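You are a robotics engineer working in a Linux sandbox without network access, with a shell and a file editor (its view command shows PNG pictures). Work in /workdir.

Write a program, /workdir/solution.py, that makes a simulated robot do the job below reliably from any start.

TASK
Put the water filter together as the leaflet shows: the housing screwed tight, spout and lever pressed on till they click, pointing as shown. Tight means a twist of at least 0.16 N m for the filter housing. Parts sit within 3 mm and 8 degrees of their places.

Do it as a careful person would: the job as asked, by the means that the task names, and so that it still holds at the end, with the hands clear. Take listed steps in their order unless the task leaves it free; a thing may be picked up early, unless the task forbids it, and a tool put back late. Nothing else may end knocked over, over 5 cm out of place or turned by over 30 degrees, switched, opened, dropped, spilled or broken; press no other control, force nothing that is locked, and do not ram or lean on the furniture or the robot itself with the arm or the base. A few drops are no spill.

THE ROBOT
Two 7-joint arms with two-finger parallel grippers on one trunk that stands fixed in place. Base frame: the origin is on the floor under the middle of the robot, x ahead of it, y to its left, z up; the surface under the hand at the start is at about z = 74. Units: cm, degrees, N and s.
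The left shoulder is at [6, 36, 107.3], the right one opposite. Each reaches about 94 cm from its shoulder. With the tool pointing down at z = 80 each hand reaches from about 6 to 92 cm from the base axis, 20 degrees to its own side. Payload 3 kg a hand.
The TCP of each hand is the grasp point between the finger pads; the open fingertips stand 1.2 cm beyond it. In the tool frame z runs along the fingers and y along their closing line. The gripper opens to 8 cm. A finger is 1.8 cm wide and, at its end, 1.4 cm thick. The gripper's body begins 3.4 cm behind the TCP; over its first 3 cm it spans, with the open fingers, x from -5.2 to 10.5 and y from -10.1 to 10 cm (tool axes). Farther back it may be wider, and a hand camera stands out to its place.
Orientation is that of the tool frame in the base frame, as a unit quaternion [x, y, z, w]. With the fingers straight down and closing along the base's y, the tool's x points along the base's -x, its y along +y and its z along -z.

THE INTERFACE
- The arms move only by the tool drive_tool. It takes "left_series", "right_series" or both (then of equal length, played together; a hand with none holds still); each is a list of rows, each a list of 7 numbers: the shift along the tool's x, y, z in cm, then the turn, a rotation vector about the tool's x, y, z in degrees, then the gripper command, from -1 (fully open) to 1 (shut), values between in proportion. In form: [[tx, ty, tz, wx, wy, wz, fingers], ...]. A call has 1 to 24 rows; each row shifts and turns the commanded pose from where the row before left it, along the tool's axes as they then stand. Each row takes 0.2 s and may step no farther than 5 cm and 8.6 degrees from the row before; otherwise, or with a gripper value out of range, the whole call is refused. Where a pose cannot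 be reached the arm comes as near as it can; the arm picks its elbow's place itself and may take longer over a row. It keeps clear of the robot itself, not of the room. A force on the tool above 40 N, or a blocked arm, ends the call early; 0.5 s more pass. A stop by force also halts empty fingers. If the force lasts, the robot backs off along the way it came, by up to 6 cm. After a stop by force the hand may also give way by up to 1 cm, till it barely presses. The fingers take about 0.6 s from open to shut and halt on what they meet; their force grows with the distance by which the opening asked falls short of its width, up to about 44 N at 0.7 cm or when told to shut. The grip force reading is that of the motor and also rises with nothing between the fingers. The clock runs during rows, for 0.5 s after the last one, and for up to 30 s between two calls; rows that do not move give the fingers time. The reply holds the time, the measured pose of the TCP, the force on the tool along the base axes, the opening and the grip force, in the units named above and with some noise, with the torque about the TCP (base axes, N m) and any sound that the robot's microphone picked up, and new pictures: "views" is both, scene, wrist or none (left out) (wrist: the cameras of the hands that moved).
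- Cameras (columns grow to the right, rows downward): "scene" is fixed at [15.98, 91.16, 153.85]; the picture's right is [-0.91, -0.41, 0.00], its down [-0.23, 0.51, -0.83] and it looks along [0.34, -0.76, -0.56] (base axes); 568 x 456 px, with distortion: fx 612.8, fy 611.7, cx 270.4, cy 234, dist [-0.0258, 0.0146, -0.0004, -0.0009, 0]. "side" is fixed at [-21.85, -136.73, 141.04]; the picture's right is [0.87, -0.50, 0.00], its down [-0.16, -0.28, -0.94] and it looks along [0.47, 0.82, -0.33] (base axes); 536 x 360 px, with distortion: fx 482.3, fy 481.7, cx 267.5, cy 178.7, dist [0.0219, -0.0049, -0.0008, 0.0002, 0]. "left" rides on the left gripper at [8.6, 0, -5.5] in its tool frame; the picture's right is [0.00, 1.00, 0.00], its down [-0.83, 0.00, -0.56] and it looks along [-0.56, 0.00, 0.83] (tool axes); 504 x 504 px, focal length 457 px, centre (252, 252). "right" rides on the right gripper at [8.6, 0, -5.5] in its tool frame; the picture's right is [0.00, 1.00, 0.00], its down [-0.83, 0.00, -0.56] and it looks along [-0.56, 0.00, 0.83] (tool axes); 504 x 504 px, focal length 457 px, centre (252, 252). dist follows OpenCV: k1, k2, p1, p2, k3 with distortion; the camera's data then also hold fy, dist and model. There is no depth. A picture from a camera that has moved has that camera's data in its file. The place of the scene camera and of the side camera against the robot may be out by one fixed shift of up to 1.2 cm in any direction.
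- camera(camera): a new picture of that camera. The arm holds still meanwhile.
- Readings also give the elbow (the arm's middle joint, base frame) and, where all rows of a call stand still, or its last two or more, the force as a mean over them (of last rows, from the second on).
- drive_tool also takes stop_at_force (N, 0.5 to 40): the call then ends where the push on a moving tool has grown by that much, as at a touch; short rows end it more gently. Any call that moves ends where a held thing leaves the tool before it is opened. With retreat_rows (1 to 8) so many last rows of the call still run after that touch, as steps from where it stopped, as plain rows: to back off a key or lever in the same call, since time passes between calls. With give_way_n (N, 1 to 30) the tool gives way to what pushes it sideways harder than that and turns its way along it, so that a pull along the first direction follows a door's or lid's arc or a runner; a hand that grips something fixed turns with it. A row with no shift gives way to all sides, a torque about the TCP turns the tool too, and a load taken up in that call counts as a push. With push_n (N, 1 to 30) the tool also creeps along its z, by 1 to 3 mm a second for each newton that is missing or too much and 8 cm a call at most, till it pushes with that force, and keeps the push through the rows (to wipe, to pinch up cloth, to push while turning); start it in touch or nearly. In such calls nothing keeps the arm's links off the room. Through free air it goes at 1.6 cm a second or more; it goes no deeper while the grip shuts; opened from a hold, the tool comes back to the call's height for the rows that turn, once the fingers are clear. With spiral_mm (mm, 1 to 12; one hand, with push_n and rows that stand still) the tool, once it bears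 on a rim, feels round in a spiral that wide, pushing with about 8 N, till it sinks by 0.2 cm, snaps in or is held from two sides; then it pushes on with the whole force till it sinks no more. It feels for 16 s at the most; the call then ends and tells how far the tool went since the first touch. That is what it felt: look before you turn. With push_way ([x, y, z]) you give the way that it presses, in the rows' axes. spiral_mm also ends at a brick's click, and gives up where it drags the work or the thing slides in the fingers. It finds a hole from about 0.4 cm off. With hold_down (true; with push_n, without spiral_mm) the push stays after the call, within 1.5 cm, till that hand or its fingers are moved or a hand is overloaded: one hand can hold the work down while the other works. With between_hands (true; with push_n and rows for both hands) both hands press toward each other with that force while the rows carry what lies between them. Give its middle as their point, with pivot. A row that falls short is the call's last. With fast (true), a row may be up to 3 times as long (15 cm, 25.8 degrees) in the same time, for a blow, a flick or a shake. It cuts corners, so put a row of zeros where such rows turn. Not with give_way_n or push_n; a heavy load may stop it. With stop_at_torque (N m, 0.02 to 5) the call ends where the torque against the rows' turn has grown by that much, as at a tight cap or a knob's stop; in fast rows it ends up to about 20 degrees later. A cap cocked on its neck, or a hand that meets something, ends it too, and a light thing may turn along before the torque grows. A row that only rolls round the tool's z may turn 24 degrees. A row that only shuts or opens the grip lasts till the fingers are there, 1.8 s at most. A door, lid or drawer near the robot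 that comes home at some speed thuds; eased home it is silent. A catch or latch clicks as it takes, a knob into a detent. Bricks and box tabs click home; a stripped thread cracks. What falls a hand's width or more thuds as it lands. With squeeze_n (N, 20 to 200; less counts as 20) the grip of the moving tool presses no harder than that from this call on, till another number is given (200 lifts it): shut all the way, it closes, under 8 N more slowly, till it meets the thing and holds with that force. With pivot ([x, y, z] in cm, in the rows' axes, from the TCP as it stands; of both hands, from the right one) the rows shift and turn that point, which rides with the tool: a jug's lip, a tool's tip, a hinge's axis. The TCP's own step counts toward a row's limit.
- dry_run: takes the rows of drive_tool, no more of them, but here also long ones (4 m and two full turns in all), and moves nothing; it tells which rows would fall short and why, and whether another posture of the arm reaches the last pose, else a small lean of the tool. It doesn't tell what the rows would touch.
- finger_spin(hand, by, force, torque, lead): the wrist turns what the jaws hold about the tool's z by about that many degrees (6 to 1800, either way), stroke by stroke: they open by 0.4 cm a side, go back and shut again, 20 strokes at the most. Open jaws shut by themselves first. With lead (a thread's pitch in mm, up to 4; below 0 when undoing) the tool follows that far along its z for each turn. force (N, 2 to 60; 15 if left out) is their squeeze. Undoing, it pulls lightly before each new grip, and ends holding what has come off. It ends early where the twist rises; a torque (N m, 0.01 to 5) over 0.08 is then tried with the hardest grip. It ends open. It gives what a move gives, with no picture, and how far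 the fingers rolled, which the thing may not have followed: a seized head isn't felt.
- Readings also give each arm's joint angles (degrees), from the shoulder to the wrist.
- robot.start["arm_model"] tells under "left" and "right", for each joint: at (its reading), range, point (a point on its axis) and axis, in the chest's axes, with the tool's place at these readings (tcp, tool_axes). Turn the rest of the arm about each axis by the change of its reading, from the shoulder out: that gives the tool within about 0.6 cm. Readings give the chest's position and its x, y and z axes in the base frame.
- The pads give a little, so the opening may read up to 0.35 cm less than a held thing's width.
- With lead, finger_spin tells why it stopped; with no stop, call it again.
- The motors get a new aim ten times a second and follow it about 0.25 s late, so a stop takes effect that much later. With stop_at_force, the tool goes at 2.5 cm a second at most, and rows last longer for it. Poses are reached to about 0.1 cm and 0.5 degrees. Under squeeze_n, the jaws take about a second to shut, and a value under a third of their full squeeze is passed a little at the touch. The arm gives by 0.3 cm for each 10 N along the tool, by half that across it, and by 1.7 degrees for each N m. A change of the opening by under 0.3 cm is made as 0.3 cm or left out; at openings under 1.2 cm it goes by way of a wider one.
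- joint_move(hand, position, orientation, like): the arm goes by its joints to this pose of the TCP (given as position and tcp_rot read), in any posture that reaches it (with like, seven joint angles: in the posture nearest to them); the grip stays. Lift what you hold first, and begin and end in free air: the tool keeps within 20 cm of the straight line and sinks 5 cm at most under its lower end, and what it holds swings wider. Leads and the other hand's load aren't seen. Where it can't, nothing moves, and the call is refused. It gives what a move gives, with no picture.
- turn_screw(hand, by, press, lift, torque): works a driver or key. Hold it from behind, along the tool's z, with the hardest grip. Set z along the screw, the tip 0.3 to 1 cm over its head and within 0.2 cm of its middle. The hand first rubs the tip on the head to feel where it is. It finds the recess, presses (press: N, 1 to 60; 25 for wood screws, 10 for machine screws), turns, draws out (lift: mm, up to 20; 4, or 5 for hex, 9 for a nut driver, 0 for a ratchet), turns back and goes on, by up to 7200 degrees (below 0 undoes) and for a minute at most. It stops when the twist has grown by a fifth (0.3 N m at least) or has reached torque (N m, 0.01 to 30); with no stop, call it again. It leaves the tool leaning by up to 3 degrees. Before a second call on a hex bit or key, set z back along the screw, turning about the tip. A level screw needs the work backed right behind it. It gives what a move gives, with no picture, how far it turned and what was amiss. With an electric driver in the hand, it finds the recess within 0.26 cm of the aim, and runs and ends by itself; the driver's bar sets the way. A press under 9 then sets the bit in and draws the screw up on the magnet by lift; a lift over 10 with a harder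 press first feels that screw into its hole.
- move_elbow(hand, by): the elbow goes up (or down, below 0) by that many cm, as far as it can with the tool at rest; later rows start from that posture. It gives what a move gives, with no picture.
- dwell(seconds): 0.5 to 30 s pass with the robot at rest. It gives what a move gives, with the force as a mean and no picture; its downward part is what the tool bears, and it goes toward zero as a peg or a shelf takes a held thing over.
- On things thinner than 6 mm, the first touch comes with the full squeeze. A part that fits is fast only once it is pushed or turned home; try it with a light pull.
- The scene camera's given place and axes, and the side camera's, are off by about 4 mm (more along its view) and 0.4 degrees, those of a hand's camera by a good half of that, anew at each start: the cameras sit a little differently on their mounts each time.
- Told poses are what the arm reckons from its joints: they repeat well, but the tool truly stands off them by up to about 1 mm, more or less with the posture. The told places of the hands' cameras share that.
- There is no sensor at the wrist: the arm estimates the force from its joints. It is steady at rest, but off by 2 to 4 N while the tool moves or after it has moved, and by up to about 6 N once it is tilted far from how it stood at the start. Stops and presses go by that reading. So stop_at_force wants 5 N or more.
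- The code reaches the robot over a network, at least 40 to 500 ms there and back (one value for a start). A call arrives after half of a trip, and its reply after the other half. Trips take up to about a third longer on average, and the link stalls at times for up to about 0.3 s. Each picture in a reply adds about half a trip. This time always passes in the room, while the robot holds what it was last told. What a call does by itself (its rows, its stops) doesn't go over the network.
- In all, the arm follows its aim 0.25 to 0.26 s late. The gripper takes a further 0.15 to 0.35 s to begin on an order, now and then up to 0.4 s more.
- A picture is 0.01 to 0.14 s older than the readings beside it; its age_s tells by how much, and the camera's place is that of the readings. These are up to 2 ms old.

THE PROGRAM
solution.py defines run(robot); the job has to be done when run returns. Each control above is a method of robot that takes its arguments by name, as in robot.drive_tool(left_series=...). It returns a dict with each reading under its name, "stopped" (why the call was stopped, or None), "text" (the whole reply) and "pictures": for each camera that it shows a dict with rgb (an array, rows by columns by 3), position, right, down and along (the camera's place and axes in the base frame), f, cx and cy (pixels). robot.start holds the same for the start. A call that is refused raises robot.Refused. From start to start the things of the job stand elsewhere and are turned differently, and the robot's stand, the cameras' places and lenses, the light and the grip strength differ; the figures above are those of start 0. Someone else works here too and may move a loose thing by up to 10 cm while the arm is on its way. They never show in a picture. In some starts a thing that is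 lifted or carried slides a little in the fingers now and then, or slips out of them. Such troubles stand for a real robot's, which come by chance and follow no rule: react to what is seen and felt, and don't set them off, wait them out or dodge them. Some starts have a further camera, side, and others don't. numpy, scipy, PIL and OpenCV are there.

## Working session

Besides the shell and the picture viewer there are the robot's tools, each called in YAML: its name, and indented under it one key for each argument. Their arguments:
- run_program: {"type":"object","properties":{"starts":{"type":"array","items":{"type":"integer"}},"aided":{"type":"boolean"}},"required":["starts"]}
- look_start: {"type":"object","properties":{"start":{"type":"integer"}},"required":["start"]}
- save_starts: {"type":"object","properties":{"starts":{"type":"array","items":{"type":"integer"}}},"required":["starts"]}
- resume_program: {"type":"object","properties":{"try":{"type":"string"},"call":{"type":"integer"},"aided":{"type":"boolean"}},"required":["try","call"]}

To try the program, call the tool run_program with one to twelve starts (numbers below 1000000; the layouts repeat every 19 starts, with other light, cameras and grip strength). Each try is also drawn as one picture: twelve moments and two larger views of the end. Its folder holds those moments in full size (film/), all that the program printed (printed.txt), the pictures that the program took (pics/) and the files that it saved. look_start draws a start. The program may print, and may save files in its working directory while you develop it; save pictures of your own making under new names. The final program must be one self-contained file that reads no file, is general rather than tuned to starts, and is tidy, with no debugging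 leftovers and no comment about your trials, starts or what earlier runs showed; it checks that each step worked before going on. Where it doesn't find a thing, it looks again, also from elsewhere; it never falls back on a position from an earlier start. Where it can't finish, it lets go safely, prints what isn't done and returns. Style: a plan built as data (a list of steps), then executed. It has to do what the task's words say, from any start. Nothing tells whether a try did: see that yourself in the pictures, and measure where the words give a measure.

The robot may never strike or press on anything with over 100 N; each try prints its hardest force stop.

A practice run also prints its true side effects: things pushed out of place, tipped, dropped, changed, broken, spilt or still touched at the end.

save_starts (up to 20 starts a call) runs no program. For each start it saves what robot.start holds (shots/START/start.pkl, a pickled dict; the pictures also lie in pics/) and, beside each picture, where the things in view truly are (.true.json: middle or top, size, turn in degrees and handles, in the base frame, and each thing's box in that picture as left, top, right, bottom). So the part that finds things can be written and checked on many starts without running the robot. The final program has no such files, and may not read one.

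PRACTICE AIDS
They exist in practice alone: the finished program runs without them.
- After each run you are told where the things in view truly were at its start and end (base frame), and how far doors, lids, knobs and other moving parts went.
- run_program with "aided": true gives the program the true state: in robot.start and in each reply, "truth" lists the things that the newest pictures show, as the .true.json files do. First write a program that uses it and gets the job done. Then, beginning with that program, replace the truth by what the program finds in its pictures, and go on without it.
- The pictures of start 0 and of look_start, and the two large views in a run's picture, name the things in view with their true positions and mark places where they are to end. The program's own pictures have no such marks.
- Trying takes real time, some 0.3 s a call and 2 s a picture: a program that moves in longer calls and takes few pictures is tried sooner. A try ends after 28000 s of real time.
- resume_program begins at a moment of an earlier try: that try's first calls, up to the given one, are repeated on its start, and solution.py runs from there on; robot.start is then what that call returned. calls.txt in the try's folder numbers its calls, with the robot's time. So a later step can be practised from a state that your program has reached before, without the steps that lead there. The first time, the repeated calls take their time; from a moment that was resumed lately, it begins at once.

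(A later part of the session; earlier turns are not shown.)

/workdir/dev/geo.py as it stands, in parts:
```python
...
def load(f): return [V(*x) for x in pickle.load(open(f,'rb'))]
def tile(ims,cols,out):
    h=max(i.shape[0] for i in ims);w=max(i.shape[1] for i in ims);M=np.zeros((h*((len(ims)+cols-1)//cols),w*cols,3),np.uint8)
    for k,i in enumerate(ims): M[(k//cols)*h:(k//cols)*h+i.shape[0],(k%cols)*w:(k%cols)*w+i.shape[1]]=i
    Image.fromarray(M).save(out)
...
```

```bash
cd /workdir/dev; cat t6.py t7.py t8.py t9.py; cat g2.py; ls ../runs; ls ../runs/017_start38
```

```text
def run(robot):
    try: run2(robot)
    finally: pickle.dump(LOG,open('log.pkl','wb'))
def tr(o,*names): print('   TRUE',[(t['name'],t['centre'],t['yaw'],t['tilt']) for t in o['truth'] if t['name'] in names])
def run2(robot):
    robot.start.update(robot.dwell(seconds=.5))
    A=setup(robot);a=A['right'];a.grip=1-6/4;n='filter housing';b='water filter base'
    def back(by):
        a.jaws(6);a.play([a.aim@turn(Z,-20*(i+1)) for i in range(by//20)]);a.jaws(0);a.say('grip');print(a.joints,heading(a.pose))
    def show(t):
        a.say(t);print('   heading',round(heading(a.pose),1),a.joints);tr(robot.camera(camera='right'),n,b)
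    a.line(raised(a.aim,.2));back(80)
    a.play([a.aim@turn(Z,15*(i+1)) for i in range(11)]);show('free')
    back(200)
    a.play([a.aim]*6,push_n=15,hold_down=True);show('rest')
    a.play([a.aim@turn(Z,10*(i+1)) for i in range(4)],push_n=15,hold_down=True);show('turn')
    for k in range(22):
        a.play([a.aim@turn(Z,3*(i+1)) for i in range(2)],push_n=15,hold_down=True);show('more')
def run(robot):
    try: run2(robot)
    finally: pickle.dump(LOG,open('log.pkl','wb'))
def tr(o,*names): print('   TRUE',[(t['name'],t['centre'],t['yaw'],t['tilt']) for t in o['truth'] if t['name'] in names])
def run2(robot):
    robot.start.update(robot.dwell(seconds=.5))
    A=setup(robot);a=A['right'];a.grip=1-6/4;n='filter housing';b='water filter base'
    def back(by):
        a.jaws(6);a.play([a.aim@turn(Z,-20*(i+1)) for i in range(by//20)]);a.jaws(0);a.say('grip')
    def show(t,*nn):
        a.say(t);print('   heading',round(heading(a.pose),1),a.joints);o=a.snap(t);tr(o,b,*nn);return o
    a.line(raised(a.aim,.2));back(80)
    a.play([a.aim@turn(Z,15*(i+1)) for i in range(11)]);back(180)
    a.play([a.aim]*4+[a.aim@turn(Z,10*(i+1)) for i in range(16)],push_n=12,stop_at_torque=.4);show('turn',n)
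    a.play([a.aim]*6+[a.aim@turn(Z,1.5*(i+1)) for i in range(4)]+[a.aim@turn(Z,6)]*3,push_n=12,hold_down=True);show('confirm',n)
    a.line(raised(a.aim,.6));a.aim=raised(a.aim,-.6);a.say('eased');a.jaws(6);a.line(raised(a.aim,6));o=show('free',n)
    W=true_poses(robot.camera(camera='scene')['truth']);W.update(true_poses(o['truth']));B=W[b];print(B,W.keys())
    W[n]=B@shift(-3.3,0,2.6)
    W['spout stand']=frame((37.12,-21.42,74))@turn(Z,-89);n='filter spout';S=W['spout stand']@shift(2,0,1.1)@turn(Y,3);print(S,W[n]);W[n]=S
    cl=cloud_of(W,[n]);g=grip((0,0,8.4));P=S@g;Q=B@shift(5.2,1.8,3.0)@g;print(best(a,[P,Q],cl,3),a.clear([P,Q],cl,3))
    a.travel(raised(P,7),cloud_of(W));a.jaws(3);show('spout_pre',n);a.line(P,2,stop_at_force=8);show('spout_at',n);a.jaws(0);show('spout_shut',n)
    a.line(P@shift(z=-3),1);show('spout_lift',n,'spout stand');a.load=[Tube(1,0,8.7)]
    a.travel(raised(Q,4),cl);show('spout_hover',n);a.line(raised(Q,2));show('spout_low',n)
    a.line(Q,.3,stop_at_force=6);show('spout_touch %.2f'%Q[2,3],n)
    a.play([a.aim]*4,push_n=25,spiral_mm=3);show('spout_press',n)
    a.line(raised(a.aim,1));a.aim=raised(a.aim,-1);a.say('eased');a.jaws(3);a.load=[];a.line(raised(a.aim,6));show('spout_done',n);W[n]=B@shift(5.2,1.8,3.0)
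    a.park(cloud_of(W));a=A['left'];n='filter lever';cl=cloud_of(W,[n])
    c=[(s,t,grip((0,0,1.35),s,t)) for s in range(0,360,5) for t in(-35,-30,-25,-20,-15,15,20,25,30,35)]
    T=B@shift(4.5,-2.6,3.1);k=a.clear([T@x[2] for x in c],cl,4);o=np.argsort(-k)[:12];print([(c[i][:2],round(k[i],2)) for i in o])
    sc=best(a,[T@x[2] for x in c],cl,4)+best(a,[W[n]@x[2] for x in c],cl,4)-np.array([abs(x[1])/40 for x in c]);s,t,g=c[sc.argmax()];print(s,t,sc.max())
    P=W[n]@g;Q=T@g
    a.travel(raised(P,6),cloud_of(W));a.jaws(4);show('lever_pre',n);a.line(P,2,stop_at_force=8);show('lever_at',n);a.jaws(0);show('lever_shut',n)
    a.line(raised(P,4));show('lever_lift',n);a.load=[Tube(2.5,0,2)]
    a.travel(raised(Q,4),cl);show('lever_hover',n);a.line(raised(Q,1.3));show('lever_low',n)
    a.line(Q,.3,stop_at_force=6);show('lever_touch %.2f'%Q[2,3],n)
    a.play([a.aim]*4,push_n=20,spiral_mm=3,push_way=[float(x) for x in -a.aim[2,:3]]);show('lever_press',n)
    a.line(raised(a.aim,.7));a.aim=raised(a.aim,-.7);a.say('eased');a.jaws(4);a.line(raised(a.aim,6));show('lever_done',n,'filter spout','filter housing')
def run(robot):
    try: run2(robot)
    finally: pickle.dump(LOG,open('log.pkl','wb'))
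def tr(o,*names): print('   TRUE',[(t['name'],t['centre'],t['yaw'],t['tilt']) for t in o['truth'] if t['name'] in names])
def run2(robot):
    robot.start.update(robot.dwell(seconds=.5))
    A=setup(robot);a=A['right'];a.grip=1;b='water filter base'
    def show(t,*nn):
        a.say(t);o=a.snap(t);tr(o,b,*nn);return o
    W=true_poses(pickle.load(open('/workdir/runs/008_start1/log.pkl','rb'))[0][2]['truth']);print(W.keys())
    B=frame((52.43,5.66,74))@turn(Z,-121);W={b:B,'filter housing':B@shift(-3.3,0,2.6),'filter lever':frame((38.1,19.1,74.9))@turn(Z,124)@shift(0,1.05,-.9),'leaflet':frame((76.7,-8.2,74))@turn(Z,-88),'filter spout':B@shift(5.2,1.8,3)}
    n='filter spout'
    for k in range(7):
        a.line(raised(a.aim,-.17));show('press',n)
        if a.force[2]>30: break
    a.line(raised(a.aim,.17*(k+1)-.2));show('eased',n);a.line(raised(a.aim,.4));show('pull',n);a.line(raised(a.aim,-.4));a.jaws(3);a.line(raised(a.aim,6));show('spout_done',n)
    a.park(cloud_of(W));a=A['left'];a.grip=1-7/4;n='filter lever';cl=cloud_of(W,[n])
    c=[(s,t,grip((0,0,1.35),s,t)) for s in range(0,360,5) for t in(-35,-30,-25,-20,-15,15,20,25,30,35)]
    T=B@shift(4.5,-2.6,3.1);k=a.clear([T@x[2] for x in c],cl,4);o=np.argsort(-k)[:40];print([(c[i][:2],round(float(k[i]),2)) for i in o])
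    sc=best(a,[T@x[2] for x in c],cl,4)+best(a,[W[n]@x[2] for x in c],cl,4)-np.array([abs(x[1])/40 for x in c]);s,t,g=c[sc.argmax()];print(s,t,sc.max())
    P=W[n]@g;Q=T@g
    a.travel(raised(P,6),cloud_of(W));a.jaws(4);show('lever_pre',n);a.line(P,2,stop_at_force=8);show('lever_at',n);a.jaws(0);show('lever_shut',n)
    a.line(raised(P,4));show('lever_lift',n);a.load=[Tube(2.5,0,2)]
    a.travel(raised(Q,4),cl);show('lever_hover',n);a.line(raised(Q,1.3));show('lever_low',n)
    a.line(raised(Q,-.3),.2,stop_at_force=6);show('lever_touch %.2f'%Q[2,3],n)
    for k in range(7):
        a.line(raised(a.aim,-.17));show('lpress',n)
        if a.force[2]>28: break
    a.line(raised(a.aim,.17*(k+1)-.2));a.say('eased');a.jaws(4);a.line(raised(a.aim,6));show('lever_done',n,'filter spout','filter housing')
def run(robot):
    try: run2(robot)
    finally: pickle.dump(LOG,open('log.pkl','wb'))
MOUNT=shift(8.56,0,-5.43)@turn(Y,-34.2)
def eye(x,y,pitch,h=50,yaw=0): return shift(x,y,74+h)@turn(Z,yaw)@turn(Y,-pitch)@DOWN@inverse(MOUNT)
def run2(robot):
    A=setup(robot)
    def jm(a,g):
        q,s=a.chain.postures([g]);t=a.reply['time_s']
        a.absorb(robot.joint_move(hand=a.side,position=[float(x) for x in g[:3,3]],orientation=[float(x) for x in Rotation.from_matrix(g[:3,:3]).as_quat()],like=[float(x) for x in q[0]]));a.aim=g
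        a.say('jm');print(s,q[0],a.joints)
    for h,s in(('left',1),('right',-1)):
        a=A[h];jm(a,eye(34,33*s,20));a.snap('outer')
    for h,s in(('left',1),('right',-1)):
        a=A[h];jm(a,eye(34,6*s,20));a.snap('near');jm(a,eye(52,16*s,14));a.snap('far')
        if s>0: jm(a,shift(38,52*s,108)@DOWN)
from geo import *
import sys
allv=load('../runs/005_start1/log.pkl')
vs=[v for v in allv if v.name.startswith('base')]
G=dict(x=52.7,y=5.5,z=74.0,yaw=-115,L=8.4,W=5.2,rc=4.8,z1=2.5,z2=2.8,ch=.3,px=-3.6,py=0,ro=3.0,ri=2.68,rz=4.0,pr=.6,pz=5.7,sx=4.85,sy=1.8,sr=1.1,sz=4.8,sb=.55,bx=4.2,by=-2.6,br=.8,bz=3.2,tr=.3,tz=4.2)
names=list(G)
def outline(L,W,rc,z,n=6):
    V_=[]
    for k,(sx,sy) in enumerate(((1,1),(-1,1),(-1,-1),(1,-1))):
        for j in range(n+1):
            a=np.radians(90*k+90*j/n);V_.append([sx*(L-rc)+rc*np.cos(a),sy*(W-rc)+rc*np.sin(a),z])
    V_=np.array(V_);P=[];T=[]
    for i in range(len(V_)):
        a,b=V_[i],V_[(i+1)%len(V_)];m=14 if i%(n+1)==n and (i//(n+1))%2==0 else 2
        for j in range(m): P.append(a+(b-a)*(j+.5)/m);T.append((b-a)/np.linalg.norm(b-a))
    T=np.array(T);return np.array(P),T,np.c_[T[:,1],-T[:,0],0*T[:,0]]
def sil(c,r,z0,z1,e,n):
    d=e[:2]-c;D=np.linalg.norm(d);a=np.arctan2(d[1],d[0]);b=np.arccos(min(1,r/D));P=[]
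    for s in(1,-1):
        for z in np.linspace(z0,z1,n): P.append([c[0]+r*np.cos(a+s*b),c[1]+r*np.sin(a+s*b),z])
    return np.array(P),np.tile([0,0,1.],(2*n,1))
def feats(g,v,masks=False):
    R=Rz(g['yaw']);o=np.array([g['x'],g['y'],g['z']]);e=R.T@(v.p-o);out=[]
    def facing(P,U): d=e-P; d/=np.linalg.norm(d,axis=1)[:,None]; return (d*U).sum(1),d[:,2]
    P,T,U=outline(g['L'],g['W'],g['rc'],g['z1']);f,u=facing(P,U);out.append((P,T,f+u>.15))
    P,T,U=outline(g['L']-g['ch'],g['W']-g['ch'],g['rc']-g['ch'],g['z2']);f,u=facing(P,U);out.append((P,T,(f+u<0)|(f>.1)))
    P,T,U=circ([g['px'],g['py'],g['rz']],g['ri']);out.append((P,T,np.ones(len(P),bool)))
    P,T,U=circ([g['px'],g['py'],g['rz']],g['ro']);out.append((P,T,np.ones(len(P),bool)))
    P,T,U=circ([g['px'],g['py'],g['pz']],g['pr'],16);f,u=facing(P,U);out.append((P,T,f>.1))
    P,T=sil(np.array([g['px'],g['py']]),g['pr'],g['z2']+.3,g['pz']-.3,e,8);out.append((P,T,np.full(len(P),e[2]<1.5*np.hypot(*e[:2]))))
    P,T,U=circ([g['sx'],g['sy'],g['sz']],g['sr'],24);out.append((P,T,np.ones(len(P),bool)))
    P,T,U=circ([g['sx'],g['sy'],g['sz']],g['sb'],16);out.append((P,T,np.ones(len(P),bool)))
    P,T=sil(np.array([g['sx'],g['sy']]),g['sr'],g['z2']+.3,g['sz']-.3,e,6);out.append((P,T,np.full(len(P),e[2]<1.5*np.hypot(*e[:2]))))
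    P,T,U=circ([g['bx'],g['by'],g['bz']],g['br'],20);out.append((P,T,np.ones(len(P),bool)))
    P,T,U=circ([g['bx'],g['by'],g['tz']],g['tr'],10);f,u=facing(P,U);out.append((P,T,f<0))
    P,T=sil(np.array([g['bx'],g['by']]),g['tr'],g['bz']+.2,g['tz']-.2,e,4);out.append((P,T,np.full(len(P),e[2]<1.5*np.hypot(*e[:2]))))
    return np.vstack([a[0] for a in out])@R.T+o,np.vstack([a[1] for a in out])@R.T,np.concatenate([a[2] for a in out]),np.concatenate([np.full(len(a[0]),i) for i,a in enumerate(out)])
x=np.r_[list(G.values()),np.zeros(6),np.zeros(3*len(vs))];x0=x.copy();n=len(G)
def setv(x):
    for i,v in enumerate(vs): v.set(x[n:n+6]); v.p=v.p+x[n+6+3*i:n+9+3*i]
    return dict(zip(names,x))
for it,(w,sg) in enumerate([(9,1e-3),(7,1e-3),(5,.02),(4,.05),(3,.2),(3,.3),(2,.3),(2,.3)]):
    g=setv(x);obs=[]
    for v in vs:
        P,T,m,k=feats(g,v);q,nn,ok,b=edges(v,P,T,w);obs.append((q,nn,ok&m))
    sig=np.r_[1,1,.05,3,np.full(n-4,sg),.4,.4,.4,.3,.3,.3,np.full(3*len(vs),.03)]
    def res(x):
        g=setv(x);r=[]
        for v,(q,nn,ok) in zip(vs,obs):
            e=((v.proj(feats(g,v)[0])-q)*nn).sum(1)[ok]; s=w/5; r.append(np.sign(e)*np.sqrt(np.log1p((e/s)**2))*s/.8)
        return np.r_[np.concatenate(r),(x-x0)/sig]
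    o=least_squares(res,x,max_nfev=6,x_scale=sig.clip(.01));x=o.x
    print(it,np.median(abs(o.fun[:-len(x)]))*.8,x[n:n+6])
g=setv(x);print({k:round(float(v),3) for k,v in g.items()});print(x[n+6:].reshape(-1,3).T)
np.save('mountL1.npy',x[n:n+6])
tile([draw(vs[i],feats(g,vs[i])[0][obs[i][2]],k=2) for i in(0,1,3,8,10,11)],3,'m1.png')
002_start0
003_start0
005_start1
006_start0
007_start0
008_start1
009_start1
010_start1
011_start1
012_start1
013_start1
014_start1
015_start1
016_start1
017_start38
017_start39
017_start40
017_start41
017_start42
017_start43
017_start44
017_start45
017_start46
017_start47
017_start48
017_start49
calls.txt
film
film.png
log.pkl
pics
printed.txt
solution.py
```

```bash
cd /workdir; cat > dev/v0.py <<'E'
import sys
sys.path.insert(0,'dev')
from geo import *
vs=load('runs/017_start40/log.pkl')
tile([v.rgb[::-1,::-1] for v in vs],3,'dev/m1.png')
E
python dev/v0.py
```

```text
(no output)
```

View /workdir/dev/m1.png

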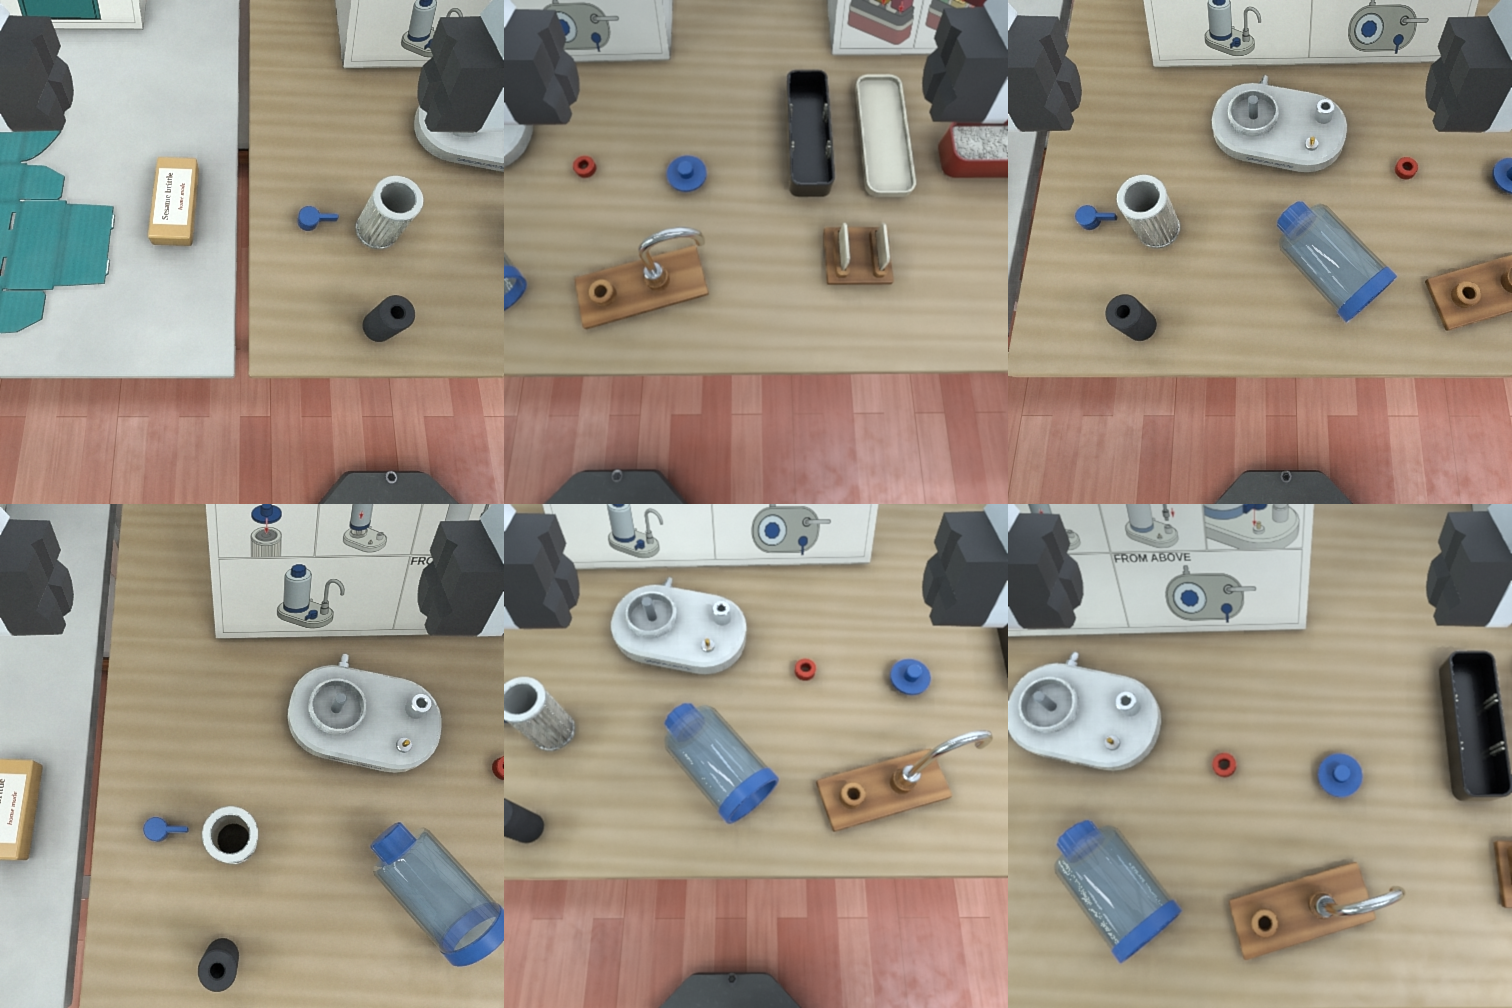

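```bash
cd /workdir; cat > dev/v0.py <<'E'
import sys
sys.path.insert(0,'dev')
from geo import *
for r in ('008','009','015','016'):
    vs=load(f'runs/{r}_start1/log.pkl')
    print(r,[(i,v.name,v.h[0]) for i,v in enumerate(vs)])
vs=load('runs/008_start1/log.pkl')
sel=[v for v in vs if any(k in v.name for k in('pre','hover','done'))][:12]
tile([cv2.resize(v.rgb[::-1,::-1],(400,400),interpolation=cv2.INTER_AREA) for v in sel],4,'dev/m1.png')
print([v.name for v in sel])
E
python dev/v0.py
```

```text
008 [(0, 'rubber seal_pre', 'l'), (1, 'rubber seal_at', 'l'), (2, 'rubber seal_lift', 'l'), (3, 'rubber seal_hover', 'l'), (4, 'rubber seal_low', 'l'), (5, 'rubber seal_in', 'l'), (6, 'rubber seal_done', 'l'), (7, 'carbon cartridge_pre', 'l'), (8, 'carbon cartridge_at', 'l'), (9, 'carbon cartridge_lift', 'l'), (10, 'carbon cartridge_hover', 'l'), (11, 'carbon cartridge_low', 'l'), (12, 'carbon cartridge_in', 'l'), (13, 'carbon cartridge_done', 'l'), (14, 'pleated sleeve_pre', 'l'), (15, 'pleated sleeve_at', 'l'), (16, 'pleated sleeve_lift', 'l'), (17, 'pleated sleeve_hover', 'l'), (18, 'pleated sleeve_low', 'l'), (19, 'pleated sleeve_in', 'l'), (20, 'pleated sleeve_done', 'l'), (21, 'cartridge stopper_pre', 'r'), (22, 'cartridge stopper_at', 'r'), (23, 'cartridge stopper_lift', 'r'), (24, 'cartridge stopper_hover', 'r'), (25, 'cartridge stopper_low', 'r'), (26, 'cartridge stopper_in', 'r'), (27, 'cartridge stopper_done', 'r')]
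009 [(0, 'filter housing_pre', 'r'), (1, 'filter housing_at', 'r'), (2, 'filter housing_lift', 'r'), (3, 'filter housing_up', 'r'), (4, 'filter housing_stood', 'r'), (5, 'filter housing_pre2', 'r'), (6, 'filter housing_at2', 'r'), (7, 'filter housing_lift2', 'r'), (8, 'filter housing_hover', 'r'), (9, 'filter housing_mid', 'r'), (10, 'filter housing_low', 'r'), (11, 'filter housing_on', 'r')]
015 [(0, 'turn', 'r'), (1, 'confirm', 'r'), (2, 'free', 'r'), (3, 'spout_pre', 'r'), (4, 'spout_at', 'r'), (5, 'spout_shut', 'r'), (6, 'spout_lift', 'r'), (7, 'spout_hover', 'r'), (8, 'spout_low', 'r'), (9, 'spout_touch 85.70', 'r'), (10, 'spout_press', 'r'), (11, 'spout_done', 'r')]
016 [(0, 'press', 'r'), (1, 'press', 'r'), (2, 'press', 'r'), (3, 'press', 'r'), (4, 'press', 'r'), (5, 'press', 'r'), (6, 'press', 'r'), (7, 'eased', 'r'), (8, 'pull', 'r'), (9, 'spout_done', 'r'), (10, 'lever_pre', 'l'), (11, 'lever_at', 'l'), (12, 'lever_shut', 'l'), (13, 'lever_lift', 'l'), (14, 'lever_hover', 'l'), (15, 'lever_low', 'l'), (16, 'lever_touch 78.74', 'l'), (17, 'lpress', 'l'), (18, 'lpress', 'l'), (19, 'lpress', 'l'), (20, 'lpress', 'l'), (21, 'lpress', 'l'), (22, 'lpress', 'l'), (23, 'lpress', 'l'), (24, 'lever_done', 'l')]
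['rubber seal_pre', 'rubber seal_hover', 'rubber seal_done', 'carbon cartridge_pre', 'carbon cartridge_hover', 'carbon cartridge_done', 'pleated sleeve_pre', 'pleated sleeve_hover', 'pleated sleeve_done', 'cartridge stopper_pre', 'cartridge stopper_hover', 'cartridge stopper_done']
```

View /workdir/dev/m1.png

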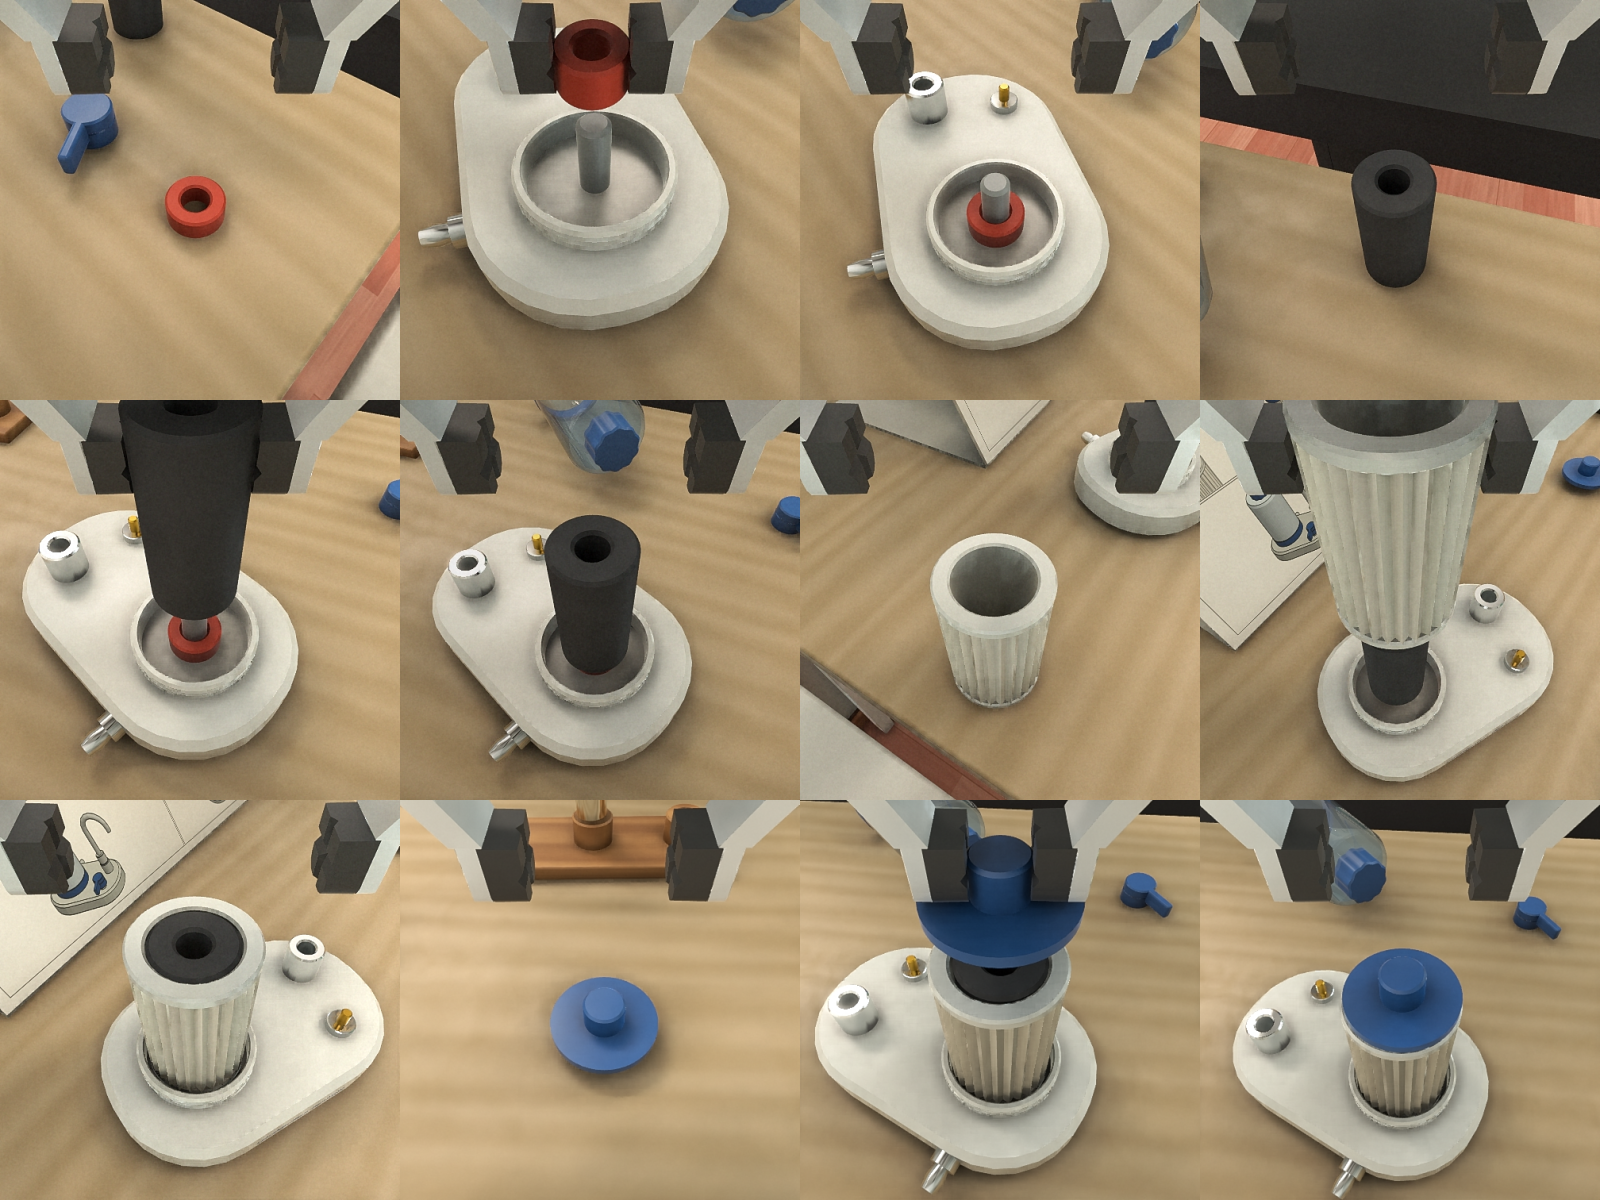

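```bash
cd /workdir; cat > dev/v0.py <<'E'
import sys
sys.path.insert(0,'dev')
from geo import *
a=load('runs/009_start1/log.pkl');b=load('runs/015_start1/log.pkl');c=load('runs/016_start1/log.pkl')
sel=[a[0],a[3],a[5],a[8],a[10],b[2],b[3],b[7],c[9],c[10],c[15],c[24]]
tile([cv2.resize(v.rgb[::-1,::-1],(400,400),interpolation=cv2.INTER_AREA) for v in sel],4,'dev/m1.png')
vs=load('runs/017_start41/log.pkl')+load('runs/017_start43/log.pkl')+load('runs/017_start45/log.pkl')
ims=[]
for v in (vs[2],vs[4],vs[8],vs[16]):
    g=(255*(v.rgb/255.)**.6).astype(np.uint8)
    ims+= [cv2.resize(g[360:504,:100],None,fx=4,fy=4,interpolation=cv2.INTER_CUBIC),cv2.resize(g[360:504,404:],None,fx=4,fy=4,interpolation=cv2.INTER_CUBIC)]
tile(ims,4,'dev/m2.png')
E
python dev/v0.py
```

```text
(no output)
```

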